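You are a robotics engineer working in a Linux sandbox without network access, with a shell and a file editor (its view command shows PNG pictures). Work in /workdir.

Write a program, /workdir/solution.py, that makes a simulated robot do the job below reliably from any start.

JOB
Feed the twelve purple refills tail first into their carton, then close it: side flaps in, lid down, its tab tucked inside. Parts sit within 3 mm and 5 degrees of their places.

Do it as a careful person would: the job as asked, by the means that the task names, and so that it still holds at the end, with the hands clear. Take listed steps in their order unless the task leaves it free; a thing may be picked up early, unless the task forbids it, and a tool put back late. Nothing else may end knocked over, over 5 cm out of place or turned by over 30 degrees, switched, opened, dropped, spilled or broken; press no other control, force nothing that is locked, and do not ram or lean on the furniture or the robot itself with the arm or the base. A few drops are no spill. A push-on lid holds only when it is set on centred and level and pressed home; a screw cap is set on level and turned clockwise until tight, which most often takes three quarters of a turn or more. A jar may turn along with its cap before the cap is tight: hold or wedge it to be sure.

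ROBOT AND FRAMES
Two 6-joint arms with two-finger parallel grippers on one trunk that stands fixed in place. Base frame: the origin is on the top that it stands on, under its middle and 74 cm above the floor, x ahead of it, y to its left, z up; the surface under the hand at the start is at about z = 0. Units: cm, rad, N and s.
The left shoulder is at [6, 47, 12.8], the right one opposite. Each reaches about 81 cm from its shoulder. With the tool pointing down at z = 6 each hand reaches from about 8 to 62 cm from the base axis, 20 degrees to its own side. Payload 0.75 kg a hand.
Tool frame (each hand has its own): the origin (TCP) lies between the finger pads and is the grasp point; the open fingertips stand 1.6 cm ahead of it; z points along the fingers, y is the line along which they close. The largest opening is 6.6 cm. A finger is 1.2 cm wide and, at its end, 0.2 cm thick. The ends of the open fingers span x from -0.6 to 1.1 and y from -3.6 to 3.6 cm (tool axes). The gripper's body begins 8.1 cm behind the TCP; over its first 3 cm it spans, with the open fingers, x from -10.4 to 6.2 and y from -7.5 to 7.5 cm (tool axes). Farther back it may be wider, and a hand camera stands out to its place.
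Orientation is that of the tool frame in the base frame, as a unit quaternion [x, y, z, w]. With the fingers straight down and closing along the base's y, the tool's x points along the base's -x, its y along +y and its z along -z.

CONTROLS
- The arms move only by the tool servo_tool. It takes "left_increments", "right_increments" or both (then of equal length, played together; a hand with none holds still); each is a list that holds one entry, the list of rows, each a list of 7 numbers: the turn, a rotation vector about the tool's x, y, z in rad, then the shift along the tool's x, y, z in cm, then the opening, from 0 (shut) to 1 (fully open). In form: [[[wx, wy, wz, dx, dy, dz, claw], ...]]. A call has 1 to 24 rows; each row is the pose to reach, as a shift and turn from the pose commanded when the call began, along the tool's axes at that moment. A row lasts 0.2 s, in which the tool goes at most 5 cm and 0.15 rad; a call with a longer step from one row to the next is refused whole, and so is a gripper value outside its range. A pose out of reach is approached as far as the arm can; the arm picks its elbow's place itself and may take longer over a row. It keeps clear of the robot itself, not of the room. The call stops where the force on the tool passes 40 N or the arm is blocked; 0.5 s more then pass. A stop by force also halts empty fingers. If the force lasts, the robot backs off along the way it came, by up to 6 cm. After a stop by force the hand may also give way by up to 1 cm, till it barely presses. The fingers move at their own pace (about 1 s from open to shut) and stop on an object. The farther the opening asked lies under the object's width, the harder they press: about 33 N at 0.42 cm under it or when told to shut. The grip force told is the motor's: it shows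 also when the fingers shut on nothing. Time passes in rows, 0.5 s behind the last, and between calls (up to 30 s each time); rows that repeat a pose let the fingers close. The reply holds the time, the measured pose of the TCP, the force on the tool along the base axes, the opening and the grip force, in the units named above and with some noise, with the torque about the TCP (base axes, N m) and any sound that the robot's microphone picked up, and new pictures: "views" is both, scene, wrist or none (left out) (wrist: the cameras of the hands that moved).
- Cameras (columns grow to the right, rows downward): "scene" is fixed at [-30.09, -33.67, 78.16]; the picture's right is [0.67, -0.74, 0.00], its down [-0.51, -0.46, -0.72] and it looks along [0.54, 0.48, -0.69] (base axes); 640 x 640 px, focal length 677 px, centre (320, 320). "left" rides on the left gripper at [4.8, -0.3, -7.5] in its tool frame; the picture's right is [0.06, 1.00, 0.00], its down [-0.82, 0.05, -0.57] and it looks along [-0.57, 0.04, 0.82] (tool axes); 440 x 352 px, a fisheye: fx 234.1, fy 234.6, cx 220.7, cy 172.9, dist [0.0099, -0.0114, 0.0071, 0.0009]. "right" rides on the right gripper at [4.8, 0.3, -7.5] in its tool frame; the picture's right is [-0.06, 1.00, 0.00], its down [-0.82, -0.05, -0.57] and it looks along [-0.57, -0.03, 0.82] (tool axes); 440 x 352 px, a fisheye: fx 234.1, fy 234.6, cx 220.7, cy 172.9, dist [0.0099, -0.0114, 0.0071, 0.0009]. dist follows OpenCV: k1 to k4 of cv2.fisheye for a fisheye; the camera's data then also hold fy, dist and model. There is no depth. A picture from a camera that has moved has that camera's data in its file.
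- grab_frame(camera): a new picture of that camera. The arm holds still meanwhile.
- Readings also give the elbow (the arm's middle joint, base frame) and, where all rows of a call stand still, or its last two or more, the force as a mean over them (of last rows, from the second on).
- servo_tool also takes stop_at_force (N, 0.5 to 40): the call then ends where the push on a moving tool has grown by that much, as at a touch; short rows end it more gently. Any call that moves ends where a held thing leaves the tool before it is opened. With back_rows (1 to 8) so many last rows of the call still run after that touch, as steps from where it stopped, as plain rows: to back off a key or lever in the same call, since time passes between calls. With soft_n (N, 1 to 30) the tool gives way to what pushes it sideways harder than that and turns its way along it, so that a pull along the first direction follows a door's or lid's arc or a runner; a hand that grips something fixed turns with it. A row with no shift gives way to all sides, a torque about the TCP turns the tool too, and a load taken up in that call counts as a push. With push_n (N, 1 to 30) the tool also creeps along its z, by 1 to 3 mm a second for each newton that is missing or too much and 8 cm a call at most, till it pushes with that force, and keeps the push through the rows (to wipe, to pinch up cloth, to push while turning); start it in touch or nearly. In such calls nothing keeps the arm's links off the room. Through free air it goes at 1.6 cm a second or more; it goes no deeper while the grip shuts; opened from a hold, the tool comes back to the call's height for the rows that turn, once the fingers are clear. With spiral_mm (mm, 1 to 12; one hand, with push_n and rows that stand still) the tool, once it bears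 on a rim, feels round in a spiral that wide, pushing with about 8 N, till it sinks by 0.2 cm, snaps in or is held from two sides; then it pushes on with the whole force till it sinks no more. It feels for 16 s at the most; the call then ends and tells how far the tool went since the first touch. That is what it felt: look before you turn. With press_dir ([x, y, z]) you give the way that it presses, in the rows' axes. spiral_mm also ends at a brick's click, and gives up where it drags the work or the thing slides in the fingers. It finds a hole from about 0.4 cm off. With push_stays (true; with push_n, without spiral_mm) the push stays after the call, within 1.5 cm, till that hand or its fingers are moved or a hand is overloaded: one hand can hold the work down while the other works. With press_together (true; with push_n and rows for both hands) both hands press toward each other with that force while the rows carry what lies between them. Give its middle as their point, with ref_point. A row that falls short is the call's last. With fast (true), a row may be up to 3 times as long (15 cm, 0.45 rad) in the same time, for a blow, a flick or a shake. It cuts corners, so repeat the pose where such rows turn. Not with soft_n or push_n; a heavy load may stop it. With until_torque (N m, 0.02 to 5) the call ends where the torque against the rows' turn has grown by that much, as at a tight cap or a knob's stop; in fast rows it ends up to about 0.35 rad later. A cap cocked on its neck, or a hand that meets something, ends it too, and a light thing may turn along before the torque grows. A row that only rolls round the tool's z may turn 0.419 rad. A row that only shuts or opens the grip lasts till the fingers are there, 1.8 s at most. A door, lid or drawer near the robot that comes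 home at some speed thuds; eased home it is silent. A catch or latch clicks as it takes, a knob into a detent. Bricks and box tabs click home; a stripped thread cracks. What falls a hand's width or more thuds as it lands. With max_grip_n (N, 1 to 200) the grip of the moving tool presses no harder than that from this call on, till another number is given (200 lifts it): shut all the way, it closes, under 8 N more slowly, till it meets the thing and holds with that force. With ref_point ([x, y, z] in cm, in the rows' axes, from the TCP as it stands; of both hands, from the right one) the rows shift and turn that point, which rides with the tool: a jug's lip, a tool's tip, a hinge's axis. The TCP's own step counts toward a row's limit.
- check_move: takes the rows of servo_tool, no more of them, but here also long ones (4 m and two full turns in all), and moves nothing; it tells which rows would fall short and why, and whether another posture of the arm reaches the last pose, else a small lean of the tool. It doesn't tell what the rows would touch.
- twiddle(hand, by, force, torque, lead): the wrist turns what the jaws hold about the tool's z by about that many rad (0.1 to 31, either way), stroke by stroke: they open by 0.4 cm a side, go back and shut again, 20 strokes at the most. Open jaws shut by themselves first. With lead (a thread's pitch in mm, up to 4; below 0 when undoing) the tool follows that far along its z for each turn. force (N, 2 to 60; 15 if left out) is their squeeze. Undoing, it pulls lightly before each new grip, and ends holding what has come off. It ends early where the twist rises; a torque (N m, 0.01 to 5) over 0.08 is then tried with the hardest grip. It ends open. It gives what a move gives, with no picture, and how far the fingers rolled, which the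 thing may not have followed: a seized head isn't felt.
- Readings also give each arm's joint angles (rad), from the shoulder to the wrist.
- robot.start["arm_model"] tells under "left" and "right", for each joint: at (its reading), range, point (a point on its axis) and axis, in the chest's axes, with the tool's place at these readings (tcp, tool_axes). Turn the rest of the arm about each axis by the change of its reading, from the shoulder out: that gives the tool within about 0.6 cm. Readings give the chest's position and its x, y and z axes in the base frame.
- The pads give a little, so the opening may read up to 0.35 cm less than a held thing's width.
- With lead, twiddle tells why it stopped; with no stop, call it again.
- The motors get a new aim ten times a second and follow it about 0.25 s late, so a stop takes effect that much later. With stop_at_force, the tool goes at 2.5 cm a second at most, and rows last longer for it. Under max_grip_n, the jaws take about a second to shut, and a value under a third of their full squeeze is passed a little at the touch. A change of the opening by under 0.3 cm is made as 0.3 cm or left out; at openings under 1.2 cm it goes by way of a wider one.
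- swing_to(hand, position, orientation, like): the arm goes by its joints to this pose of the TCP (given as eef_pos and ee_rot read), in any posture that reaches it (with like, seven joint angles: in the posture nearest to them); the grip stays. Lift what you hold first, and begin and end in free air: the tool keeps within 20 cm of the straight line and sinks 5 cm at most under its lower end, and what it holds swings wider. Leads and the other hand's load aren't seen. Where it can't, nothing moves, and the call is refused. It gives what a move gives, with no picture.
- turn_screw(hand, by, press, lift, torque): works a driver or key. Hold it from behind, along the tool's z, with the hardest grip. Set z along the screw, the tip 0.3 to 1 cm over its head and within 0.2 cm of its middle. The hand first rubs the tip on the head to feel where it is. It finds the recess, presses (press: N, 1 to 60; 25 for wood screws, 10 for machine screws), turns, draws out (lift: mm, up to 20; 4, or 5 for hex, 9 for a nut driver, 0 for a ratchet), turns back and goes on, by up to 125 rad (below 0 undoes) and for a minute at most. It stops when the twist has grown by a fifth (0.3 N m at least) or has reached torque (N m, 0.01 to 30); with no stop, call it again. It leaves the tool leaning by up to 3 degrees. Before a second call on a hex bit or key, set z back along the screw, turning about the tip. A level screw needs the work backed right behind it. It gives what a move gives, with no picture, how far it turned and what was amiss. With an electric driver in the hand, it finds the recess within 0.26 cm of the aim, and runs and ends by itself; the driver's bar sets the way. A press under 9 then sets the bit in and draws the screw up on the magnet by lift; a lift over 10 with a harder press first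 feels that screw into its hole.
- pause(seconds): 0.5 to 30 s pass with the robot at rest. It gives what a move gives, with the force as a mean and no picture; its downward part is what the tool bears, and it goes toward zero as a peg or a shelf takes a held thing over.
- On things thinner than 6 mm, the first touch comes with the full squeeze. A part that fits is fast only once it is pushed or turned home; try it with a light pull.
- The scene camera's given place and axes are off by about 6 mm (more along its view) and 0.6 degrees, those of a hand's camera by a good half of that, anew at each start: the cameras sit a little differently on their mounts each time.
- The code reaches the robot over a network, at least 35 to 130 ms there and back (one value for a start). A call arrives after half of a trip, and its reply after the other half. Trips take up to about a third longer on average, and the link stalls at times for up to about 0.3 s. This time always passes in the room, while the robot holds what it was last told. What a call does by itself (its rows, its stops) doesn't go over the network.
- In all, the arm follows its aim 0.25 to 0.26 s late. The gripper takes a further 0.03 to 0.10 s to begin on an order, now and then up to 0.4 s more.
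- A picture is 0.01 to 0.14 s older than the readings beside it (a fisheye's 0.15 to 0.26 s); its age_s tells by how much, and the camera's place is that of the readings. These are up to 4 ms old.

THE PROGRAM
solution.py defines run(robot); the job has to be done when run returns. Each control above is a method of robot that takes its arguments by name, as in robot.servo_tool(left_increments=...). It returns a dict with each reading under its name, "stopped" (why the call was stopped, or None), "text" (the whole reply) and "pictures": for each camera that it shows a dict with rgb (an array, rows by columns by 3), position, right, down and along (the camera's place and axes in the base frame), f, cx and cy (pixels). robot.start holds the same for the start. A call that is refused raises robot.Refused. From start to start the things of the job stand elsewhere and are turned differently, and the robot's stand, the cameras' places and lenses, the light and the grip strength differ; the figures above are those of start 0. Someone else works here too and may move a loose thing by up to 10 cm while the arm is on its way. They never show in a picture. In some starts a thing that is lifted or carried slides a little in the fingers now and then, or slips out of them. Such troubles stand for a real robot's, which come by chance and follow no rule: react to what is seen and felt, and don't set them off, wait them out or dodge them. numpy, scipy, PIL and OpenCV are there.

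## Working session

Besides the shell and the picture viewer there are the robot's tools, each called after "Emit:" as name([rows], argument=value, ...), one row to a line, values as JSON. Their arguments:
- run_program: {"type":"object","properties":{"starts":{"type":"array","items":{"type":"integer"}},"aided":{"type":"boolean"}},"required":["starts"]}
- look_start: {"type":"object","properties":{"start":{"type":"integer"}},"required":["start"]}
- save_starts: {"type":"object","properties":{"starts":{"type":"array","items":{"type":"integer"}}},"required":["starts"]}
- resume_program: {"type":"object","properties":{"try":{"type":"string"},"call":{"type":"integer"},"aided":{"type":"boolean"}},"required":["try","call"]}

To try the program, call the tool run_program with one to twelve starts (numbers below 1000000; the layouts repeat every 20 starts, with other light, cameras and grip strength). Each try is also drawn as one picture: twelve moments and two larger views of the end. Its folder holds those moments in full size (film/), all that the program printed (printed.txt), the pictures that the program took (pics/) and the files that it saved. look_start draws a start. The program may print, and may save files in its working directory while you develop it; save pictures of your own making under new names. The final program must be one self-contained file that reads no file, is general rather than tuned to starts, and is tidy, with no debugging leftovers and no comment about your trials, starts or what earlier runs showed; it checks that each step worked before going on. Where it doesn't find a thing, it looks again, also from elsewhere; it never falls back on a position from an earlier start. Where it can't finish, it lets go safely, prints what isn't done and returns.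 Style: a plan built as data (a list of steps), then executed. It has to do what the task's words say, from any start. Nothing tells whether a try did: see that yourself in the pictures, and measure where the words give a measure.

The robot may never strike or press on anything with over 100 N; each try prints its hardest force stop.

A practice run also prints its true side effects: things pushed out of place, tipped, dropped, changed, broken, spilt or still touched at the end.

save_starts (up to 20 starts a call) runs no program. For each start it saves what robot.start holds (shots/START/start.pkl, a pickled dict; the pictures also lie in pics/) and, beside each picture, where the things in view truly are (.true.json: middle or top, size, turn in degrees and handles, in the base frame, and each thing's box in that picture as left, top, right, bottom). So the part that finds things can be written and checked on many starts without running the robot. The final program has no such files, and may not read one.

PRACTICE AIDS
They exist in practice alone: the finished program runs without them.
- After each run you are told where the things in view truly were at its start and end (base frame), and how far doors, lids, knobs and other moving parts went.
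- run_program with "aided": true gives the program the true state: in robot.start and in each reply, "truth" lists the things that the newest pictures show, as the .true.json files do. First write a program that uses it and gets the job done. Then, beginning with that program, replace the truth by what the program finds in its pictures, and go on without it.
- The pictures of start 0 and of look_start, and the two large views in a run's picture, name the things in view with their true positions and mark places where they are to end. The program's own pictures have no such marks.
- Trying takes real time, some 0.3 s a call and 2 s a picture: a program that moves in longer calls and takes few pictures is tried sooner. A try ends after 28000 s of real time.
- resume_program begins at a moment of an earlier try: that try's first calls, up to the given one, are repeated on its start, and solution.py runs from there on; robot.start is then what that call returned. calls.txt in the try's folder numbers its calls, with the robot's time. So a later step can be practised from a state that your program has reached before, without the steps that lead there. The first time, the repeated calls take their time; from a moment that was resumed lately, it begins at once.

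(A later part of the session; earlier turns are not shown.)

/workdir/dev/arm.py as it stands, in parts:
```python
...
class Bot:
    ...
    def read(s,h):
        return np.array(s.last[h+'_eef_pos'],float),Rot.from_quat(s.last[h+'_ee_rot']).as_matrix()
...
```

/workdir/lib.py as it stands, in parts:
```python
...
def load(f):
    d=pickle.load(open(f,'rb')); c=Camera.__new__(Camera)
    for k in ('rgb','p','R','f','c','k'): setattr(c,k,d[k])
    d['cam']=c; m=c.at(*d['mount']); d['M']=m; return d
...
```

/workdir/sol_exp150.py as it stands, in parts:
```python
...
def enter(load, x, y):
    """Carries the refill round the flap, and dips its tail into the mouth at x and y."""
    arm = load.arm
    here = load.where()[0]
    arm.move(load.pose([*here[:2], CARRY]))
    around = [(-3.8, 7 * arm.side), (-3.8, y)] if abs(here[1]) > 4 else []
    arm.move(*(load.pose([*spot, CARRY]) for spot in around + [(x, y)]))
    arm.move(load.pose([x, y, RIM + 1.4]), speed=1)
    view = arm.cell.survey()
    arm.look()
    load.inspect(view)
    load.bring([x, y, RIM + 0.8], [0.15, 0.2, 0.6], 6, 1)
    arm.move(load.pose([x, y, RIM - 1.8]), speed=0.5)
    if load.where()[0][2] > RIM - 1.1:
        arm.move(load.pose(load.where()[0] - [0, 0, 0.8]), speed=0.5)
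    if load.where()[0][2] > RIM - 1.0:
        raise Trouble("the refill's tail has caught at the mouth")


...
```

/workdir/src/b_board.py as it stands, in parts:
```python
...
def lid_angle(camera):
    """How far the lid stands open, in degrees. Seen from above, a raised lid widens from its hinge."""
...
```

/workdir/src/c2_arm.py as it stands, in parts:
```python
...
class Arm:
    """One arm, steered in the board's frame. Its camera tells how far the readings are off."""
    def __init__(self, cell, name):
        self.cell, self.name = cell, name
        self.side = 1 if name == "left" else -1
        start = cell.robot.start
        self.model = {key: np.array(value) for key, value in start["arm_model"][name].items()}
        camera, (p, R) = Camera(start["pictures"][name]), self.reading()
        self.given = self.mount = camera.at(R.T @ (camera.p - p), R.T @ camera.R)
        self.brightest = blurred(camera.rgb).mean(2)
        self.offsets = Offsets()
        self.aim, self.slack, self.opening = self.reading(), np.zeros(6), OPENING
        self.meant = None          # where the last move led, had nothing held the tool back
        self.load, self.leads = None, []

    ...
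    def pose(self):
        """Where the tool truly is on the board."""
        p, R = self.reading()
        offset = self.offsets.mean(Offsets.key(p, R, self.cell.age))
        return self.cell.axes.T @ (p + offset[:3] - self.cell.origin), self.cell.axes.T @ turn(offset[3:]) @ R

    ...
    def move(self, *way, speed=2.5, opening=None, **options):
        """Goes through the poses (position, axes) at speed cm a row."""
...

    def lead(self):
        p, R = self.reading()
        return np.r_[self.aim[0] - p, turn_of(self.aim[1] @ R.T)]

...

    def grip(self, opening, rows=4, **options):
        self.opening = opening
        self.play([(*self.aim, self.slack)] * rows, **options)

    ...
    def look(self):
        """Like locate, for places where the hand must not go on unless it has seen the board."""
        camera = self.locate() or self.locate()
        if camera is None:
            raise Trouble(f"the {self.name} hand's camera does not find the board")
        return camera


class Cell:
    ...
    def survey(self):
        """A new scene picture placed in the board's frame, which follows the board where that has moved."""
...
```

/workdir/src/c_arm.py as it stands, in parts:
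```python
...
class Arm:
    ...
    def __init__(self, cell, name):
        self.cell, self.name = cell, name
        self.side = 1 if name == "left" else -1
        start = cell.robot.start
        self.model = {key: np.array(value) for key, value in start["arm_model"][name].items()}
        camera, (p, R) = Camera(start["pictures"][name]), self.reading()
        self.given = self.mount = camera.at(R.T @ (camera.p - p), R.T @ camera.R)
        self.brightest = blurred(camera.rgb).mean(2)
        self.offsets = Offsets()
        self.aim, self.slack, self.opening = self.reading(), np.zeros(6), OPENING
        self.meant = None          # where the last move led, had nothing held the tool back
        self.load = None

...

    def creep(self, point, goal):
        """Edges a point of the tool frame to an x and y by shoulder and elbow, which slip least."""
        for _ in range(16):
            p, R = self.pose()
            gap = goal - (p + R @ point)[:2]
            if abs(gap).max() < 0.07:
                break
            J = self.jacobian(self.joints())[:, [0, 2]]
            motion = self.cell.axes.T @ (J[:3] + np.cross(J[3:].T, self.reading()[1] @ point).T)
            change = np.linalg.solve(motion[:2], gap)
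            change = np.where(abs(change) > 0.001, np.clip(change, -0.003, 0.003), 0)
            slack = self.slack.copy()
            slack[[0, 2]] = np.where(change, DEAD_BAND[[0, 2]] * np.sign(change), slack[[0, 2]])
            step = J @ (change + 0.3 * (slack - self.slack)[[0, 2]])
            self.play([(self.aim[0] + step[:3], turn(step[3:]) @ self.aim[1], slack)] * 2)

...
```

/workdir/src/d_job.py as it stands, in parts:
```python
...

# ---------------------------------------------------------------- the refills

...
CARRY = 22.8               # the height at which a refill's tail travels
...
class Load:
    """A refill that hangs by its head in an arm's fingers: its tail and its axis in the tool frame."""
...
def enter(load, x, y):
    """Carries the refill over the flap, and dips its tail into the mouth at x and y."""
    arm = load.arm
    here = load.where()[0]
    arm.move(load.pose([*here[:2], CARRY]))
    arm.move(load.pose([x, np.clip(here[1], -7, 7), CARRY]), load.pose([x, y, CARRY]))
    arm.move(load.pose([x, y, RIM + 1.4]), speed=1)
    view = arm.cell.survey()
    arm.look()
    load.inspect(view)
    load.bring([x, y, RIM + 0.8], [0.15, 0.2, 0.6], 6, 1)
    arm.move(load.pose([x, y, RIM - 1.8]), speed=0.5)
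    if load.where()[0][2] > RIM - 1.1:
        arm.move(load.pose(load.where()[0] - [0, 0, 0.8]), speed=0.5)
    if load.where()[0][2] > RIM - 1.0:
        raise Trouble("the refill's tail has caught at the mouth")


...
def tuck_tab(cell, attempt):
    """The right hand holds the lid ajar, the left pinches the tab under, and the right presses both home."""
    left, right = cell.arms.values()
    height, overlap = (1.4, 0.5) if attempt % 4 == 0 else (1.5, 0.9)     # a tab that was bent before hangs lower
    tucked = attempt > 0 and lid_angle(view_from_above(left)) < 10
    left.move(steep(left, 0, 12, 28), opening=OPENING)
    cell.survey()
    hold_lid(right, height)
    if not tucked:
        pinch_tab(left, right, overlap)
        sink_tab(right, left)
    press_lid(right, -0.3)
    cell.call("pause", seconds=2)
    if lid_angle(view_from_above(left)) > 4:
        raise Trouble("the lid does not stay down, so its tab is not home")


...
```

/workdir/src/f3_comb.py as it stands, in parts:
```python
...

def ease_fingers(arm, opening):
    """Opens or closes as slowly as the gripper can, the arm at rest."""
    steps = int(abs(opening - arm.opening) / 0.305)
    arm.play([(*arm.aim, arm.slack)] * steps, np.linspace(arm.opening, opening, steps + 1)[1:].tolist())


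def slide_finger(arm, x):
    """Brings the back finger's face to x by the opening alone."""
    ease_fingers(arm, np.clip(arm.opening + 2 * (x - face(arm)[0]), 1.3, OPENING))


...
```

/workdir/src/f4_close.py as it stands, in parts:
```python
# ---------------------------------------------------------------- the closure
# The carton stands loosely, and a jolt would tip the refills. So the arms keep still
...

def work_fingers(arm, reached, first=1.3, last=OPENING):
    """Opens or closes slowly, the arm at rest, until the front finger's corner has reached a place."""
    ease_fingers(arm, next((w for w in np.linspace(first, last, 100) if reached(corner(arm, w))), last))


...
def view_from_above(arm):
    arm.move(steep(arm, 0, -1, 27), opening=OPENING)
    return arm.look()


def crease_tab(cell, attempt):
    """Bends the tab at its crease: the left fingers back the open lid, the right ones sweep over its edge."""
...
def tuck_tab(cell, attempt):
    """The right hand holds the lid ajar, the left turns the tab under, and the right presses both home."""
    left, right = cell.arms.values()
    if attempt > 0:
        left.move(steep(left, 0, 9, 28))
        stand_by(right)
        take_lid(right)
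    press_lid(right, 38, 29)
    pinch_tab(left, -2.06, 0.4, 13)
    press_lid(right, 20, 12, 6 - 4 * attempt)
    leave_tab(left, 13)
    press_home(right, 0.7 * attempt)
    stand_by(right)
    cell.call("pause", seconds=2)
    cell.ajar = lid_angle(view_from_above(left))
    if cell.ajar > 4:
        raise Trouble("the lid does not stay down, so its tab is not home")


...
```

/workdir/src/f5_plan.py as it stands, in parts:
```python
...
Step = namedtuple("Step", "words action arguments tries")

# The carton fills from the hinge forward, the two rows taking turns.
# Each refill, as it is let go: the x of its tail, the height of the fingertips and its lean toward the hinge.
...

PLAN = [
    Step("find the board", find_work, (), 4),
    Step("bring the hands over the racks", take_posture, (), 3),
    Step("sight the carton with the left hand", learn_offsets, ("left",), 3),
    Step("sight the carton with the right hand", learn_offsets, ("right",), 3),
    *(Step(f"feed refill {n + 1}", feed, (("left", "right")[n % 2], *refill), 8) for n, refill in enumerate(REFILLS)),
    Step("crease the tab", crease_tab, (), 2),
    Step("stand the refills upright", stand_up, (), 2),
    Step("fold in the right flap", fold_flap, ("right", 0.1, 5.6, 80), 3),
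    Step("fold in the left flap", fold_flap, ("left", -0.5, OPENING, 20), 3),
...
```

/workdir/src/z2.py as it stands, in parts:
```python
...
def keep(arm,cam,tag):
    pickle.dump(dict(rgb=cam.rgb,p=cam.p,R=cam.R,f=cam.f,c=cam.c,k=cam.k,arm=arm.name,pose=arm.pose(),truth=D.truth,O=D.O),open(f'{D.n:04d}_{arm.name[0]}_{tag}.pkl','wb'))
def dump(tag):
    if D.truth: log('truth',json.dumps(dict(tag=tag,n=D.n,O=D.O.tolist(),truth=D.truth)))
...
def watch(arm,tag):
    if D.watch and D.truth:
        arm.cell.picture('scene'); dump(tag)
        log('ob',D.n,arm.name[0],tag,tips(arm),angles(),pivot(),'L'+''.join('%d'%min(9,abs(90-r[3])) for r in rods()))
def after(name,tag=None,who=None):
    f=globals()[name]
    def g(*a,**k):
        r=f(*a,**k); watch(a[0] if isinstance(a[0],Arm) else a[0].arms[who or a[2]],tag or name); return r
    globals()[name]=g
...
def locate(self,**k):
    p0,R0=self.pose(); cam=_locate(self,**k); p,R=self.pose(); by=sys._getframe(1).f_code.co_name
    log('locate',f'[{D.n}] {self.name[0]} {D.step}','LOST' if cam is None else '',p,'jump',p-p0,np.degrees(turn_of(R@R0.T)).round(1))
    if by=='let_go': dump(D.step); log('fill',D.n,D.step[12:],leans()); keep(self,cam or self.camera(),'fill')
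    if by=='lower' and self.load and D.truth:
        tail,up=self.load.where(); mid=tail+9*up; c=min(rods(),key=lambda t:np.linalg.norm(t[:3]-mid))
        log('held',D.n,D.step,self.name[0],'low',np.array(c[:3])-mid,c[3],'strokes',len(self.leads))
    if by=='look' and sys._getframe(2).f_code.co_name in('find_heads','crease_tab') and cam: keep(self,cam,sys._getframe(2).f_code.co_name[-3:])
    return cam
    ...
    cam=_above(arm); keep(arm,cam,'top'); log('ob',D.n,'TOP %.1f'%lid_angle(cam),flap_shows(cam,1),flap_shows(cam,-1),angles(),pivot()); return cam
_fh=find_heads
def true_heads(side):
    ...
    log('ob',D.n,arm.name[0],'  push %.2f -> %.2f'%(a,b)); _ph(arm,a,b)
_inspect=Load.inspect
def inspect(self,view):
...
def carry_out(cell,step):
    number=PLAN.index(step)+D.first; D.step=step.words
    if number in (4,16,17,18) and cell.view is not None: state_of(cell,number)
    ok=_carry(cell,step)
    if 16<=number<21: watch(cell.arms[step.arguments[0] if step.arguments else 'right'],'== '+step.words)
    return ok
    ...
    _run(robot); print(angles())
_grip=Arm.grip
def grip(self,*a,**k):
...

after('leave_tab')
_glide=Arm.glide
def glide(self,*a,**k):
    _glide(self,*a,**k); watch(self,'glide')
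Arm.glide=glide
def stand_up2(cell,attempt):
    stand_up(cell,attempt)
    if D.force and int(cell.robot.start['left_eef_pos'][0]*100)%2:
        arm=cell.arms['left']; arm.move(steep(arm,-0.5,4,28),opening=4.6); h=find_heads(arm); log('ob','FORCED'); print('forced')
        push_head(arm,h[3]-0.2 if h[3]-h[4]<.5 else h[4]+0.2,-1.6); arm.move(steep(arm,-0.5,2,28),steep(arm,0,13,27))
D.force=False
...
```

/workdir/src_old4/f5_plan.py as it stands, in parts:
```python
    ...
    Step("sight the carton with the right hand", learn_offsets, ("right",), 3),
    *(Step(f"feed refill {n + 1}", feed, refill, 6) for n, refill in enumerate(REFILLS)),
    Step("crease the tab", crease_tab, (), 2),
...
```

```bash
cd /workdir && python3 - <<'E'
import re
c=open('src/c_arm.py').read(); c2=open('src/c2_arm.py').read()
creep=c[c.index('    def creep('):c.index('    def grip(')]
c3=c2[:c2.index('    def lead(')]+creep+c2[c2.index('    def grip('):]
c3=re.sub(r'STROKE_SLACK = .*\n','',c3).replace('self.load, self.leads = None, []','self.load = None')
c3=re.sub(r'        self.ajar = .*\n','',c3)
f3=open('src/f3_comb.py').read()
open('src/c3_arm.py','w').write(c3)
d=open('src/d_job.py').read()
fill=d[d.index('# ---------------------------------------------------------------- the refills'):d.index('# ---------------------------------------------------------------- the closure')]
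fill=fill.replace('''    """Carries the refill over the flap, and dips its tail into the mouth at x and y."""''','''    """Carries the refill round the flap, and dips its tail into the mouth at x and y."""''')
fill=fill.replace('''    arm.move(load.pose([x, np.clip(here[1], -7, 7), CARRY]), load.pose([x, y, CARRY]))
''','''    around = [(-3.8, 7 * arm.side), (-3.8, y)] if abs(here[1]) > 4 else []
    arm.move(*(load.pose([*spot, CARRY]) for spot in around + [(x, y)]))
''')
open('src/g2_fill.py','w').write(fill)
f4=open('src/f4_close.py').read()
ease=f3[f3.index('def ease_fingers'):f3.index('def slide_finger')]
f4=f4.replace('def work_fingers',ease+'def work_fingers',1).replace('''    cell.ajar = lid_angle(view_from_above(left))
    if cell.ajar > 4:''','''    if lid_angle(view_from_above(left)) > 4:''')
open('src/g4_close.py','w').write(f4)
f5=open('src/f5_plan.py').read()
a=f5.index('# The carton fills from'); b=f5.index('PLAN = [')
f5=f5[:a]+d[d.index('# The carton fills from'):d.index('PLAN = [')]+f5[b:]
f5=f5.replace('''feed, (("left", "right")[n % 2], *refill), 8)''','feed, refill, 6)').replace('''    Step("stand the refills upright", stand_up, (), 2),\n''','')
open('src/g5_plan.py','w').write(f5)
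z=open('src/z2.py').read()
z=z[:z.index('_fh=find_heads')]+z[z.index('_inspect=Load.inspect'):z.index('_grip=Arm.grip')]
z=z.replace(",'strokes',len(self.leads)","").replace("number in (4,16,17,18)","number in (4,16)").replace('16<=number<21','16<=number<20')
z=z.replace("if by=='look' and sys._getframe(2).f_code.co_name in('find_heads','crease_tab') and cam: keep(self,cam,sys._getframe(2).f_code.co_name[-3:])",
 "if by=='look' and sys._getframe(2).f_code.co_name=='crease_tab' and cam: keep(self,cam,'tab0')")
z+='''
after('leave_tab')
_glide=Arm.glide
def glide(self,*a,**k):
    _glide(self,*a,**k); watch(self,'glide')
Arm.glide=glide
def crease2(cell,attempt):
    crease_tab(cell,attempt); a=cell.arms['right']; keep(a,cell.survey(),'tabscene'); keep(a,a.look(),'tab1'); a=cell.arms['left']; keep(a,a.look(),'tab1'); dump('creased')
PLAN[16]=PLAN[16]._replace(action=crease2)
'''
open('src/z3.py','w').write(z)
E
cat > mg.sh <<'E'
#!/bin/sh
cd /workdir; ./mk.sh a_geo.py b_board.py c3_arm.py f1_ready.py g2_fill.py g4_close.py g5_plan.py "$@"; python3 -m pyflakes solution.py 2>/dev/null; python3 -c "import solution"
E
chmod +x mg.sh; ./mg.sh z3.py; sed -n 1,40p src/g5_plan.py
```

```text
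# ---------------------------------------------------------------- the plan

Step = namedtuple("Step", "words action arguments tries")

# The carton fills from the hinge forward, the two rows taking turns to go first.
# Each refill: the hand, the x at which it enters, the x of its tail, and the height it is let go at.
REFILLS = [(("left", "right", "right", "left")[n % 4], min(-0.2, 0.22 - 0.17 * n),
            min(1.0, 1.15 - 0.59 * (n // 2) - 0.2 * (n % 2)), 5.6 if n < 4 else 5.1) for n in range(12)]

PLAN = [
    Step("find the board", find_work, (), 4),
    Step("bring the hands over the racks", take_posture, (), 3),
    Step("sight the carton with the left hand", learn_offsets, ("left",), 3),
    Step("sight the carton with the right hand", learn_offsets, ("right",), 3),
    *(Step(f"feed refill {n + 1}", feed, refill, 6) for n, refill in enumerate(REFILLS)),
    Step("crease the tab", crease_tab, (), 2),
    Step("fold in the right flap", fold_flap, ("right", 0.1, 5.6, 80), 3),
    Step("fold in the left flap", fold_flap, ("left", -0.5, OPENING, 20), 3),
    Step("bring the lid down", lower_lid, (), 1),
    Step("tuck in the tab", tuck_tab, (), 5),
    Step("clear the hands", clear_hands, (), 2),
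]


def withdraw(arm):
    """Lifts the hand straight up, clear of the work; an empty hand first loosens its fingers."""
    p, R = arm.pose()
    if arm.load is None:
        arm.grip(min(OPENING, arm.width() + 1), max_grip_n=200)
        lifted = p + [0, 0, max(0.0, 27 - p[2])]
        arm.move((lifted, R), (lifted + [0, 5 * arm.side * (abs(p[1]) < 10), 0], R), speed=1)
    else:
        arm.move((p + [0, 0, max(0.0, CARRY - arm.load.where()[0][2])], R), speed=1)


def put_back(arm):
    """Stands the refill in hand in its rack again. The fingers open only once its tail is in the slot."""
    load = arm.load
    here, (x, y) = load.where()[0], load.slot
    arm.move(*(load.pose([*spot, CARRY]) for spot in ((-3.8, here[1]), (-3.8, 7 * arm.side), (x, y))))
```

Emit:
run_program(starts=[1384,6000,6021,6042,6063,6085,6107,6129,6151,6176], aided=true)

```text
start 1384: the program ran to its end; ended at 662 s after 520 calls; force stops 0; side effects: none; picture: runs/151_start1384/film.png
truly, at the start (base frame, cm): purple ink refill middle [14.8, 14.0, 10.3], turned -180.0 degrees; purple ink refill middle [22.8, 14.0, 10.3], turned -180.0 degrees; purple ink refill middle [14.8, 18.5, 10.3], turned -180.0 degrees; purple ink refill middle [22.8, 18.5, 10.3], turned -180.0 degrees; purple ink refill middle [14.8, 23.0, 10.3], turned -180.0 degrees; purple ink refill middle [22.8, 23.0, 10.3], turned -180.0 degrees; purple ink refill middle [14.8, -13.0, 10.3], turned -180.0 degrees; purple ink refill middle [22.8, -13.0, 10.3], turned -180.0 degrees; purple ink refill middle [14.8, -17.5, 10.3], turned -180.0 degrees; purple ink refill middle [22.8, -17.5, 10.3], turned -180.0 degrees; purple ink refill middle [14.8, -22.0, 10.3], turned -180.0 degrees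; purple ink refill middle [22.8, -22.0, 10.3], turned -180.0 degrees; purple ink carton tuck tab middle [23.4, 0.5, 24.1], turned to 12.0 degrees (shut 100.0, open 0.0); purple ink carton lid middle [22.0, 0.5, 21.7], turned to 122.0 degrees (shut 0.0, open 150.0); purple ink carton right flap middle [19.0, -2.7, 21.0], turned to 118.0 degrees (shut 0.0, open 140.0); purple ink carton left flap middle [18.9, 3.6, 21.1], turned to 112.0 degrees (shut 0.0, open 140.0)
truly, at the end (base frame, cm): purple ink carton right flap middle [18.9, -1.1, 20.2], turned to 1.4 degrees (shut 0.0, open 140.0); purple ink carton lid middle [18.9, 0.5, 20.3], turned to 0.0 degrees (shut 0.0, open 150.0); purple ink carton tuck tab middle [16.7, 0.6, 19.7], turned to 83.0 degrees (shut 100.0, open 0.0); purple ink refill carton middle [18.8, 0.5, 10.7], turned -91.0 degrees; refill packing board middle [18.8, 0.5, 3.5], turned -90.0 degrees; refill carton leaflet middle [44.8, 9.9, 13.3], turned -85.0 degrees; practice cloth middle [31.0, -53.8, 1.5], its own corners [[22.3, -47.1, 2.0], [20.3, -60.6, 0.2], [38.8, -59.4, 1.2], [40.8, -49.1, 0.1]], 31% lying open
truly, parts that move: purple ink carton tuck tab turns from 100 (shut) to 0 (open) degrees: 12 at the start, 12 to 100 on the way, 83 at the end; purple ink carton lid turns from 0 (shut) to 150 (open) degrees: 122 at the start, -0 to 125.4 on the way, 0 at the end; purple ink carton right flap turns from 0 (shut) to 140 (open) degrees: 118 at the start, 1.4 to 118.1 on the way, 1.4 at the end; purple ink carton left flap turns from 0 (shut) to 140 (open) degrees: 112 at the start, 1.4 to 112.1 on the way, 1.4 at the end
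Done: twelve refills are in the carton, and it is closed.
lef1 lid0 rig1 tuc83

start 6000: the program ran to its end; ended at 634 s after 511 calls; force stops 0; side effects: none; picture: runs/151_start6000/film.png
truly, at the start (base frame, cm): purple ink refill middle [14.8, 14.0, 10.3], turned -180.0 degrees; purple ink refill middle [22.8, 14.0, 10.3], turned -180.0 degrees; purple ink refill middle [14.8, 18.5, 10.3], turned -180.0 degrees; purple ink refill middle [22.8, 18.5, 10.3], turned -180.0 degrees; purple ink refill middle [14.8, 23.0, 10.3], turned -180.0 degrees; purple ink refill middle [22.8, 23.0, 10.3], turned -180.0 degrees; purple ink refill middle [14.8, -13.0, 10.3], turned -180.0 degrees; purple ink refill middle [22.8, -13.0, 10.3], turned -180.0 degrees; purple ink refill middle [14.8, -17.5, 10.3], turned -180.0 degrees; purple ink refill middle [22.8, -17.5, 10.3], turned -180.0 degrees; purple ink refill middle [14.8, -22.0, 10.3], turned -180.0 degrees; purple ink refill middle [22.8, -22.0, 10.3], turned -180.0 degrees; purple ink carton tuck tab middle [23.4, 0.5, 24.1], turned to 12.0 degrees (shut 100.0, open 0.0); purple ink carton right flap middle [19.0, -2.7, 21.0], turned to 118.0 degrees (shut 0.0, open 140.0); purple ink carton lid middle [22.0, 0.5, 21.7], turned to 122.0 degrees (shut 0.0, open 150.0); purple ink carton left flap middle [18.9, 3.6, 21.1], turned to 112.0 degrees (shut 0.0, open 140.0)
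truly, at the end (base frame, cm): purple ink carton right flap middle [18.9, -1.1, 20.2], turned to 1.4 degrees (shut 0.0, open 140.0); purple ink carton lid middle [18.9, 0.5, 20.3], turned to 0.0 degrees (shut 0.0, open 150.0); purple ink carton tuck tab middle [16.7, 0.6, 19.7], turned to 83.0 degrees (shut 100.0, open 0.0); purple ink refill carton middle [18.8, 0.5, 10.7], turned -91.0 degrees; refill packing board middle [18.8, 0.5, 3.5], turned -90.0 degrees; refill carton leaflet middle [47.6, -5.2, 13.3], turned -104.0 degrees; practice cloth middle [31.0, -53.8, 1.5], its own corners [[22.3, -47.1, 2.0], [20.3, -60.6, 0.2], [38.8, -59.4, 1.2], [40.8, -49.1, 0.1]], 31% lying open
truly, parts that move: purple ink carton tuck tab turns from 100 (shut) to 0 (open) degrees: 12 at the start, 12 to 100 on the way, 83 at the end; purple ink carton right flap turns from 0 (shut) to 140 (open) degrees: 118 at the start, 1.4 to 118.1 on the way, 1.4 at the end; purple ink carton lid turns from 0 (shut) to 150 (open) degrees: 122 at the start, -0 to 122.6 on the way, 0 at the end; purple ink carton left flap turns from 0 (shut) to 140 (open) degrees: 112 at the start, 1.4 to 112.1 on the way, 1.4 at the end
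Done: twelve refills are in the carton, and it is closed.
lef1 lid0 rig1 tuc83

start 6021: the program ran to its end; ended at 654 s after 531 calls; force stops 0; side effects: none; picture: runs/151_start6021/film.png
truly, at the start (base frame, cm): purple ink refill middle [14.8, 14.0, 10.3], turned 180.0 degrees; purple ink refill middle [22.8, 14.0, 10.3], turned 180.0 degrees; purple ink refill middle [14.8, 18.5, 10.3], turned 180.0 degrees; purple ink refill middle [22.8, 18.5, 10.3], turned 180.0 degrees; purple ink refill middle [14.8, 23.0, 10.3], turned 180.0 degrees; purple ink refill middle [22.8, 23.0, 10.3], turned 180.0 degrees; purple ink refill middle [14.8, -13.0, 10.3], turned 180.0 degrees; purple ink refill middle [22.8, -13.0, 10.3], turned 180.0 degrees; purple ink refill middle [14.8, -17.5, 10.3], turned 180.0 degrees; purple ink refill middle [22.8, -17.5, 10.3], turned 180.0 degrees; purple ink refill middle [14.8, -22.0, 10.3], turned 180.0 degrees; purple ink refill middle [22.8, -22.0, 10.3], turned 180.0 degrees; purple ink carton tuck tab middle [23.4, 0.5, 24.1], turned to 12.0 degrees (shut 100.0, open 0.0); purple ink carton right flap middle [19.0, -2.7, 21.0], turned to 118.0 degrees (shut 0.0, open 140.0); purple ink carton lid middle [22.0, 0.5, 21.7], turned to 122.0 degrees (shut 0.0, open 150.0); purple ink carton left flap middle [19.0, 3.6, 21.1], turned to 112.0 degrees (shut 0.0, open 140.0)
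truly, at the end (base frame, cm): purple ink carton right flap middle [18.9, -1.1, 20.2], turned to 1.4 degrees (shut 0.0, open 140.0); purple ink carton left flap middle [18.9, 2.2, 20.2], turned to 1.4 degrees (shut 0.0, open 140.0); purple ink carton lid middle [18.9, 0.6, 20.3], turned to 0.0 degrees (shut 0.0, open 150.0); purple ink carton tuck tab middle [16.6, 0.6, 19.7], turned to 83.0 degrees (shut 100.0, open 0.0); purple ink refill carton middle [18.8, 0.6, 10.7], turned -90.0 degrees; refill packing board middle [18.8, 0.5, 3.5], turned -90.0 degrees; refill carton leaflet middle [42.3, -3.3, 13.3], turned -80.0 degrees; practice cloth middle [31.0, -53.8, 1.5], its own corners [[22.3, -47.1, 2.0], [20.2, -60.6, 0.2], [38.8, -59.4, 1.2], [40.8, -49.1, 0.1]], 31% lying open
truly, parts that move: purple ink carton tuck tab turns from 100 (shut) to 0 (open) degrees: 12 at the start, 12 to 99.6 on the way, 83 at the end; purple ink carton right flap turns from 0 (shut) to 140 (open) degrees: 118 at the start, 1.4 to 118.1 on the way, 1.4 at the end; purple ink carton lid turns from 0 (shut) to 150 (open) degrees: 122 at the start, -0 to 124.5 on the way, 0 at the end; purple ink carton left flap turns from 0 (shut) to 140 (open) degrees: 112 at the start, 1.4 to 118.3 on the way, 1.4 at the end
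Done: twelve refills are in the carton, and it is closed.
lef1 lid0 rig1 tuc83

start 6042: the program ran to its end; ended at 726 s after 556 calls; force stops 0; side effects: none; picture: runs/151_start6042/film.png
truly, at the start (base frame, cm): purple ink refill middle [14.8, 14.0, 10.3], turned -180.0 degrees; purple ink refill middle [22.8, 14.0, 10.3], turned -180.0 degrees; purple ink refill middle [14.8, 18.5, 10.3], turned -180.0 degrees; purple ink refill middle [22.8, 18.5, 10.3], turned -180.0 degrees; purple ink refill middle [14.8, 23.0, 10.3], turned -180.0 degrees; purple ink refill middle [22.8, 23.0, 10.3], turned -180.0 degrees; purple ink refill middle [14.8, -13.0, 10.3], turned -180.0 degrees; purple ink refill middle [22.8, -13.0, 10.3], turned -180.0 degrees; purple ink refill middle [14.8, -17.5, 10.3], turned -180.0 degrees; purple ink refill middle [22.8, -17.5, 10.3], turned -180.0 degrees; purple ink refill middle [14.8, -22.0, 10.3], turned -180.0 degrees; purple ink refill middle [22.8, -22.0, 10.3], turned -180.0 degrees; purple ink carton tuck tab middle [23.4, 0.5, 24.1], turned to 12.0 degrees (shut 100.0, open 0.0); purple ink carton right flap middle [19.0, -2.7, 21.0], turned to 118.0 degrees (shut 0.0, open 140.0); purple ink carton left flap middle [18.9, 3.6, 21.1], turned to 112.0 degrees (shut 0.0, open 140.0); purple ink carton lid middle [22.0, 0.5, 21.7], turned to 122.0 degrees (shut 0.0, open 150.0)
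truly, at the end (base frame, cm): purple ink carton right flap middle [18.9, -1.1, 20.2], turned to 1.4 degrees (shut 0.0, open 140.0); purple ink carton lid middle [18.9, 0.5, 20.3], turned to 0.0 degrees (shut 0.0, open 150.0); purple ink carton tuck tab middle [16.7, 0.6, 19.7], turned to 83.0 degrees (shut 100.0, open 0.0); purple ink refill carton middle [18.8, 0.5, 10.7], turned -91.0 degrees; refill packing board middle [18.8, 0.5, 3.5], turned -90.0 degrees; refill carton leaflet middle [45.5, 10.9, 13.3], turned -95.0 degrees; practice cloth middle [31.0, -53.8, 1.5], its own corners [[22.3, -47.1, 2.0], [20.3, -60.6, 0.2], [38.8, -59.4, 1.2], [40.8, -49.1, 0.1]], 31% lying open
truly, parts that move: purple ink carton tuck tab turns from 100 (shut) to 0 (open) degrees: 12 at the start, 12 to 100 on the way, 83 at the end; purple ink carton right flap turns from 0 (shut) to 140 (open) degrees: 118 at the start, 1.4 to 118.1 on the way, 1.4 at the end; purple ink carton left flap turns from 0 (shut) to 140 (open) degrees: 112 at the start, 1.3 to 112.1 on the way, 1.4 at the end; purple ink carton lid turns from 0 (shut) to 150 (open) degrees: 122 at the start, -0 to 125.9 on the way, 0 at the end
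Done: twelve refills are in the carton, and it is closed.
lef1 lid0 rig1 tuc83

start 6063: the program ran to its end; ended at 684 s after 558 calls; force stops 0; side effects: none; picture: runs/151_start6063/film.png
truly, at the start (base frame, cm): purple ink refill middle [14.8, 14.0, 10.3], turned -180.0 degrees; purple ink refill middle [22.8, 14.0, 10.3], turned -180.0 degrees; purple ink refill middle [14.8, 18.5, 10.3], turned -180.0 degrees; purple ink refill middle [22.8, 18.5, 10.3], turned -180.0 degrees; purple ink refill middle [14.8, 23.0, 10.3], turned -180.0 degrees; purple ink refill middle [22.8, 23.0, 10.3], turned -180.0 degrees; purple ink refill middle [14.8, -13.0, 10.3], turned -180.0 degrees; purple ink refill middle [22.8, -13.0, 10.3], turned -180.0 degrees; purple ink refill middle [14.8, -17.5, 10.3], turned -180.0 degrees; purple ink refill middle [22.8, -17.5, 10.3], turned -180.0 degrees; purple ink refill middle [14.8, -22.0, 10.3], turned -180.0 degrees; purple ink refill middle [22.8, -22.0, 10.3], turned -180.0 degrees; purple ink carton tuck tab middle [23.4, 0.5, 24.1], turned to 12.0 degrees (shut 100.0, open 0.0); purple ink carton right flap middle [19.0, -2.7, 21.0], turned to 118.0 degrees (shut 0.0, open 140.0); purple ink carton lid middle [22.0, 0.5, 21.7], turned to 122.0 degrees (shut 0.0, open 150.0); purple ink carton left flap middle [18.9, 3.6, 21.1], turned to 112.0 degrees (shut 0.0, open 140.0)
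truly, at the end (base frame, cm): purple ink carton right flap middle [18.9, -1.1, 20.2], turned to 1.4 degrees (shut 0.0, open 140.0); purple ink carton lid middle [18.9, 0.5, 20.3], turned to 0.0 degrees (shut 0.0, open 150.0); purple ink carton tuck tab middle [16.7, 0.6, 19.7], turned to 83.0 degrees (shut 100.0, open 0.0); purple ink refill carton middle [18.8, 0.5, 10.7], turned -91.0 degrees; refill packing board middle [18.8, 0.5, 3.5], turned -90.0 degrees; refill carton leaflet middle [45.6, -6.7, 13.3], turned -87.0 degrees; practice cloth middle [31.0, -53.8, 1.5], its own corners [[22.3, -47.1, 2.0], [20.3, -60.6, 0.2], [38.8, -59.4, 1.2], [40.8, -49.1, 0.1]], 31% lying open
truly, parts that move: purple ink carton tuck tab turns from 100 (shut) to 0 (open) degrees: 12 at the start, 12 to 100 on the way, 83 at the end; purple ink carton right flap turns from 0 (shut) to 140 (open) degrees: 118 at the start, 1.4 to 118.1 on the way, 1.4 at the end; purple ink carton lid turns from 0 (shut) to 150 (open) degrees: 122 at the start, 0 to 125.9 on the way, 0 at the end; purple ink carton left flap turns from 0 (shut) to 140 (open) degrees: 112 at the start, 1.4 to 112.1 on the way, 1.4 at the end
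Done: twelve refills are in the carton, and it is closed.
lef1 lid0 rig1 tuc83

start 6085: the program ran to its end; ended at 670 s after 524 calls; force stops 0; side effects: none; picture: runs/151_start6085/film.png
truly, at the start (base frame, cm): purple ink refill middle [14.8, 14.0, 10.3], turned -180.0 degrees; purple ink refill middle [22.8, 14.0, 10.3], turned -180.0 degrees; purple ink refill middle [14.8, 18.5, 10.3], turned -180.0 degrees; purple ink refill middle [22.8, 18.5, 10.3], turned -180.0 degrees; purple ink refill middle [14.8, 23.0, 10.3], turned -180.0 degrees; purple ink refill middle [22.8, 23.0, 10.3], turned -180.0 degrees; purple ink refill middle [14.8, -13.0, 10.3], turned -180.0 degrees; purple ink refill middle [22.8, -13.0, 10.3], turned -180.0 degrees; purple ink refill middle [14.8, -17.5, 10.3], turned -180.0 degrees; purple ink refill middle [22.8, -17.5, 10.3], turned -180.0 degrees; purple ink refill middle [14.8, -22.0, 10.3], turned -180.0 degrees; purple ink refill middle [22.8, -22.0, 10.3], turned -180.0 degrees; purple ink carton tuck tab middle [23.4, 0.5, 24.1], turned to 12.0 degrees (shut 100.0, open 0.0); purple ink carton lid middle [22.0, 0.5, 21.7], turned to 122.0 degrees (shut 0.0, open 150.0); purple ink carton left flap middle [18.9, 3.6, 21.1], turned to 112.0 degrees (shut 0.0, open 140.0); purple ink carton right flap middle [19.0, -2.7, 21.0], turned to 118.0 degrees (shut 0.0, open 140.0)
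truly, at the end (base frame, cm): purple ink carton left flap middle [19.0, 2.2, 20.2], turned to 1.4 degrees (shut 0.0, open 140.0); purple ink carton right flap middle [18.9, -1.1, 20.2], turned to 1.4 degrees (shut 0.0, open 140.0); purple ink carton lid middle [18.9, 0.6, 20.3], turned to 0.0 degrees (shut 0.0, open 150.0); purple ink carton tuck tab middle [16.7, 0.6, 19.7], turned to 83.0 degrees (shut 100.0, open 0.0); purple ink refill carton middle [18.8, 0.6, 10.7], turned -91.0 degrees; refill packing board middle [18.8, 0.5, 3.5], turned -90.0 degrees; refill carton leaflet middle [41.4, -0.7, 13.3], turned -94.0 degrees; practice cloth middle [31.0, -53.8, 1.5], its own corners [[22.3, -47.1, 2.0], [20.3, -60.6, 0.2], [38.8, -59.4, 1.2], [40.8, -49.1, 0.1]], 31% lying open
truly, parts that move: purple ink carton tuck tab turns from 100 (shut) to 0 (open) degrees: 12 at the start, 12 to 100 on the way, 83 at the end; purple ink carton lid turns from 0 (shut) to 150 (open) degrees: 122 at the start, 0 to 127 on the way, 0 at the end; purple ink carton left flap turns from 0 (shut) to 140 (open) degrees: 112 at the start, -0 to 112.1 on the way, 1.4 at the end; purple ink carton right flap turns from 0 (shut) to 140 (open) degrees: 118 at the start, 1.4 to 118.1 on the way, 1.4 at the end
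Done: twelve refills are in the carton, and it is closed.
lef1 lid0 rig1 tuc83

start 6107: the program ran to its end; ended at 684 s after 519 calls; force stops 0; side effects: none; picture: runs/151_start6107/film.png
truly, at the start (base frame, cm): purple ink refill middle [14.8, 9.0, 10.3], turned -180.0 degrees; purple ink refill middle [22.8, 9.0, 10.3], turned -180.0 degrees; purple ink refill middle [14.8, 13.5, 10.3], turned -180.0 degrees; purple ink refill middle [22.8, 13.5, 10.3], turned -180.0 degrees; purple ink refill middle [14.8, 18.0, 10.3], turned -180.0 degrees; purple ink refill middle [22.8, 18.0, 10.3], turned -180.0 degrees; purple ink refill middle [14.8, -18.0, 10.3], turned -180.0 degrees; purple ink refill middle [22.8, -18.0, 10.3], turned -180.0 degrees; purple ink refill middle [14.8, -22.5, 10.3], turned -180.0 degrees; purple ink refill middle [22.8, -22.5, 10.3], turned -180.0 degrees; purple ink refill middle [14.8, -27.0, 10.3], turned -180.0 degrees; purple ink refill middle [22.8, -27.0, 10.3], turned -180.0 degrees; purple ink carton tuck tab middle [23.4, -4.5, 24.1], turned to 12.0 degrees (shut 100.0, open 0.0); purple ink carton right flap middle [19.0, -7.7, 21.0], turned to 118.0 degrees (shut 0.0, open 140.0); purple ink carton lid middle [22.1, -4.5, 21.7], turned to 122.0 degrees (shut 0.0, open 150.0); purple ink carton left flap middle [19.0, -1.4, 21.1], turned to 112.0 degrees (shut 0.0, open 140.0)
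truly, at the end (base frame, cm): purple ink carton right flap middle [18.9, -6.1, 20.2], turned to 1.4 degrees (shut 0.0, open 140.0); purple ink carton lid middle [18.9, -4.4, 20.3], turned to 0.0 degrees (shut 0.0, open 150.0); purple ink carton tuck tab middle [16.6, -4.4, 19.7], turned to 83.0 degrees (shut 100.0, open 0.0); purple ink refill carton middle [18.8, -4.4, 10.7], turned -90.0 degrees; refill packing board middle [18.8, -4.5, 3.5], turned -90.0 degrees; refill carton leaflet middle [46.9, -1.4, 13.3], turned -94.0 degrees; practice cloth middle [31.0, -58.8, 1.5], its own corners [[22.3, -52.1, 2.0], [20.3, -65.6, 0.2], [38.8, -64.4, 1.2], [40.8, -54.1, 0.1]], 31% lying open
truly, parts that move: purple ink carton tuck tab turns from 100 (shut) to 0 (open) degrees: 12 at the start, 12 to 100 on the way, 83 at the end; purple ink carton right flap turns from 0 (shut) to 140 (open) degrees: 118 at the start, 1.4 to 118.1 on the way, 1.4 at the end; purple ink carton lid turns from 0 (shut) to 150 (open) degrees: 122 at the start, -0 to 126.4 on the way, 0 at the end; purple ink carton left flap turns from 0 (shut) to 140 (open) degrees: 112 at the start, -0 to 112.1 on the way, 1.4 at the end
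Done: twelve refills are in the carton, and it is closed.
lef1 lid0 rig1 tuc83

start 6129: the program ran to its end; ended at 639 s after 494 calls; force stops 0; side effects: none; picture: runs/151_start6129/film.png
truly, at the start (base frame, cm): purple ink refill middle [14.8, 14.0, 10.3], turned 180.0 degrees; purple ink refill middle [22.8, 14.0, 10.3], turned 180.0 degrees; purple ink refill middle [14.8, 18.5, 10.3], turned 180.0 degrees; purple ink refill middle [22.8, 18.5, 10.3], turned 180.0 degrees; purple ink refill middle [14.8, 23.0, 10.3], turned 180.0 degrees; purple ink refill middle [22.8, 23.0, 10.3], turned 180.0 degrees; purple ink refill middle [14.8, -13.0, 10.3], turned 180.0 degrees; purple ink refill middle [22.8, -13.0, 10.3], turned 180.0 degrees; purple ink refill middle [14.8, -17.5, 10.3], turned 180.0 degrees; purple ink refill middle [22.8, -17.5, 10.3], turned 180.0 degrees; purple ink refill middle [14.8, -22.0, 10.3], turned 180.0 degrees; purple ink refill middle [22.8, -22.0, 10.3], turned 180.0 degrees; purple ink carton tuck tab middle [23.4, 0.5, 24.1], turned to 12.0 degrees (shut 100.0, open 0.0); purple ink carton lid middle [22.0, 0.5, 21.7], turned to 122.0 degrees (shut 0.0, open 150.0); purple ink carton right flap middle [19.0, -2.7, 21.0], turned to 118.0 degrees (shut 0.0, open 140.0); purple ink carton left flap middle [19.0, 3.6, 21.1], turned to 112.0 degrees (shut 0.0, open 140.0)
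truly, at the end (base frame, cm): purple ink carton right flap middle [18.9, -1.1, 20.2], turned to 1.4 degrees (shut 0.0, open 140.0); purple ink carton left flap middle [19.0, 2.2, 20.2], turned to 1.4 degrees (shut 0.0, open 140.0); purple ink carton lid middle [18.9, 0.5, 20.3], turned to 0.0 degrees (shut 0.0, open 150.0); purple ink carton tuck tab middle [16.7, 0.6, 19.7], turned to 83.0 degrees (shut 100.0, open 0.0); purple ink refill carton middle [18.8, 0.5, 10.7], turned -91.0 degrees; refill packing board middle [18.8, 0.5, 3.5], turned -90.0 degrees; refill carton leaflet middle [48.2, -6.7, 13.3], turned -87.0 degrees; practice cloth middle [31.0, -53.8, 1.5], its own corners [[22.3, -47.1, 2.0], [20.2, -60.6, 0.2], [38.8, -59.4, 1.2], [40.8, -49.1, 0.1]], 31% lying open
truly, parts that move: purple ink carton tuck tab turns from 100 (shut) to 0 (open) degrees: 12 at the start, 12 to 98 on the way, 83 at the end; purple ink carton lid turns from 0 (shut) to 150 (open) degrees: 122 at the start, -0 to 125 on the way, 0 at the end; purple ink carton right flap turns from 0 (shut) to 140 (open) degrees: 118 at the start, 1.4 to 118.1 on the way, 1.4 at the end; purple ink carton left flap turns from 0 (shut) to 140 (open) degrees: 112 at the start, 1.4 to 119.9 on the way, 1.4 at the end
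Done: twelve refills are in the carton, and it is closed.
lef1 lid0 rig1 tuc83

start 6151: the program ran to its end; ended at 639 s after 512 calls; force stops 0; side effects: none; picture: runs/151_start6151/film.png
truly, at the start (base frame, cm): purple ink refill middle [14.8, 14.0, 10.3], turned -180.0 degrees; purple ink refill middle [22.8, 14.0, 10.3], turned -180.0 degrees; purple ink refill middle [14.8, 18.5, 10.3], turned -180.0 degrees; purple ink refill middle [22.8, 18.5, 10.3], turned -180.0 degrees; purple ink refill middle [14.8, 23.0, 10.3], turned -180.0 degrees; purple ink refill middle [22.8, 23.0, 10.3], turned -180.0 degrees; purple ink refill middle [14.8, -13.0, 10.3], turned -180.0 degrees; purple ink refill middle [22.8, -13.0, 10.3], turned -180.0 degrees; purple ink refill middle [14.8, -17.5, 10.3], turned -180.0 degrees; purple ink refill middle [22.8, -17.5, 10.3], turned -180.0 degrees; purple ink refill middle [14.8, -22.0, 10.3], turned -180.0 degrees; purple ink refill middle [22.8, -22.0, 10.3], turned -180.0 degrees; purple ink carton tuck tab middle [23.4, 0.5, 24.1], turned to 12.0 degrees (shut 100.0, open 0.0); purple ink carton left flap middle [18.9, 3.6, 21.1], turned to 112.0 degrees (shut 0.0, open 140.0); purple ink carton lid middle [22.0, 0.5, 21.7], turned to 122.0 degrees (shut 0.0, open 150.0); purple ink carton right flap middle [19.0, -2.7, 21.0], turned to 118.0 degrees (shut 0.0, open 140.0)
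truly, at the end (base frame, cm): purple ink carton right flap middle [18.9, -1.1, 20.2], turned to 1.4 degrees (shut 0.0, open 140.0); purple ink carton lid middle [18.9, 0.5, 20.3], turned to 0.0 degrees (shut 0.0, open 150.0); purple ink carton tuck tab middle [16.7, 0.6, 19.7], turned to 83.0 degrees (shut 100.0, open 0.0); purple ink refill carton middle [18.8, 0.6, 10.7], turned -91.0 degrees; refill packing board middle [18.8, 0.5, 3.5], turned -90.0 degrees; refill carton leaflet middle [47.4, -2.5, 13.3], turned -83.0 degrees; practice cloth middle [31.0, -53.8, 1.5], its own corners [[22.3, -47.1, 2.0], [20.3, -60.6, 0.2], [38.8, -59.4, 1.2], [40.8, -49.1, 0.1]], 31% lying open
truly, parts that move: purple ink carton tuck tab turns from 100 (shut) to 0 (open) degrees: 12 at the start, 12 to 100 on the way, 83 at the end; purple ink carton left flap turns from 0 (shut) to 140 (open) degrees: 112 at the start, 1.4 to 112.1 on the way, 1.4 at the end; purple ink carton lid turns from 0 (shut) to 150 (open) degrees: 122 at the start, -0 to 123.8 on the way, 0 at the end; purple ink carton right flap turns from 0 (shut) to 140 (open) degrees: 118 at the start, 1.4 to 118.1 on the way, 1.4 at the end
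Done: twelve refills are in the carton, and it is closed.
lef1 lid0 rig1 tuc83

start 6176: the program ran to its end; ended at 656 s after 527 calls; force stops 0; side effects: none; picture: runs/151_start6176/film.png
truly, at the start (base frame, cm): purple ink refill middle [14.8, 19.0, 10.3], turned 180.0 degrees; purple ink refill middle [22.8, 19.0, 10.3], turned 180.0 degrees; purple ink refill middle [14.8, 23.5, 10.3], turned 180.0 degrees; purple ink refill middle [22.8, 23.5, 10.3], turned 180.0 degrees; purple ink refill middle [14.8, 28.0, 10.3], turned 180.0 degrees; purple ink refill middle [22.8, 28.0, 10.3], turned 180.0 degrees; purple ink refill middle [14.8, -8.0, 10.3], turned 180.0 degrees; purple ink refill middle [22.8, -8.0, 10.3], turned 180.0 degrees; purple ink refill middle [14.8, -12.5, 10.3], turned 180.0 degrees; purple ink refill middle [22.8, -12.5, 10.3], turned 180.0 degrees; purple ink refill middle [14.8, -17.0, 10.3], turned 180.0 degrees; purple ink refill middle [22.8, -17.0, 10.3], turned 180.0 degrees; purple ink carton tuck tab middle [23.4, 5.5, 24.1], turned to 12.0 degrees (shut 100.0, open 0.0); purple ink carton left flap middle [19.0, 8.6, 21.1], turned to 112.0 degrees (shut 0.0, open 140.0); purple ink carton lid middle [22.0, 5.5, 21.7], turned to 122.0 degrees (shut 0.0, open 150.0); purple ink carton right flap middle [19.0, 2.3, 21.0], turned to 118.0 degrees (shut 0.0, open 140.0)
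truly, at the end (base frame, cm): purple ink carton right flap middle [18.9, 3.9, 20.2], turned to 1.4 degrees (shut 0.0, open 140.0); purple ink carton lid middle [18.9, 5.5, 20.3], turned to 0.0 degrees (shut 0.0, open 150.0); purple ink carton tuck tab middle [16.7, 5.6, 19.7], turned to 83.0 degrees (shut 100.0, open 0.0); purple ink refill carton middle [18.8, 5.5, 10.7], turned -91.0 degrees; refill packing board middle [18.8, 5.5, 3.5], turned -90.0 degrees; refill carton leaflet middle [44.9, 9.9, 13.3], turned -89.0 degrees; practice cloth middle [31.0, -48.8, 1.5], its own corners [[22.3, -42.1, 2.0], [20.2, -55.6, 0.2], [38.8, -54.4, 1.2], [40.8, -44.1, 0.1]], 31% lying open
truly, parts that move: purple ink carton tuck tab turns from 100 (shut) to 0 (open) degrees: 12 at the start, 12 to 96.7 on the way, 83 at the end; purple ink carton left flap turns from 0 (shut) to 140 (open) degrees: 112 at the start, 1 to 112.1 on the way, 1.4 at the end; purple ink carton lid turns from 0 (shut) to 150 (open) degrees: 122 at the start, -0 to 126.2 on the way, 0 at the end; purple ink carton right flap turns from 0 (shut) to 140 (open) degrees: 118 at the start, 1.4 to 118.1 on the way, 1.4 at the end
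Done: twelve refills are in the carton, and it is closed.
lef1 lid0 rig1 tuc83
```

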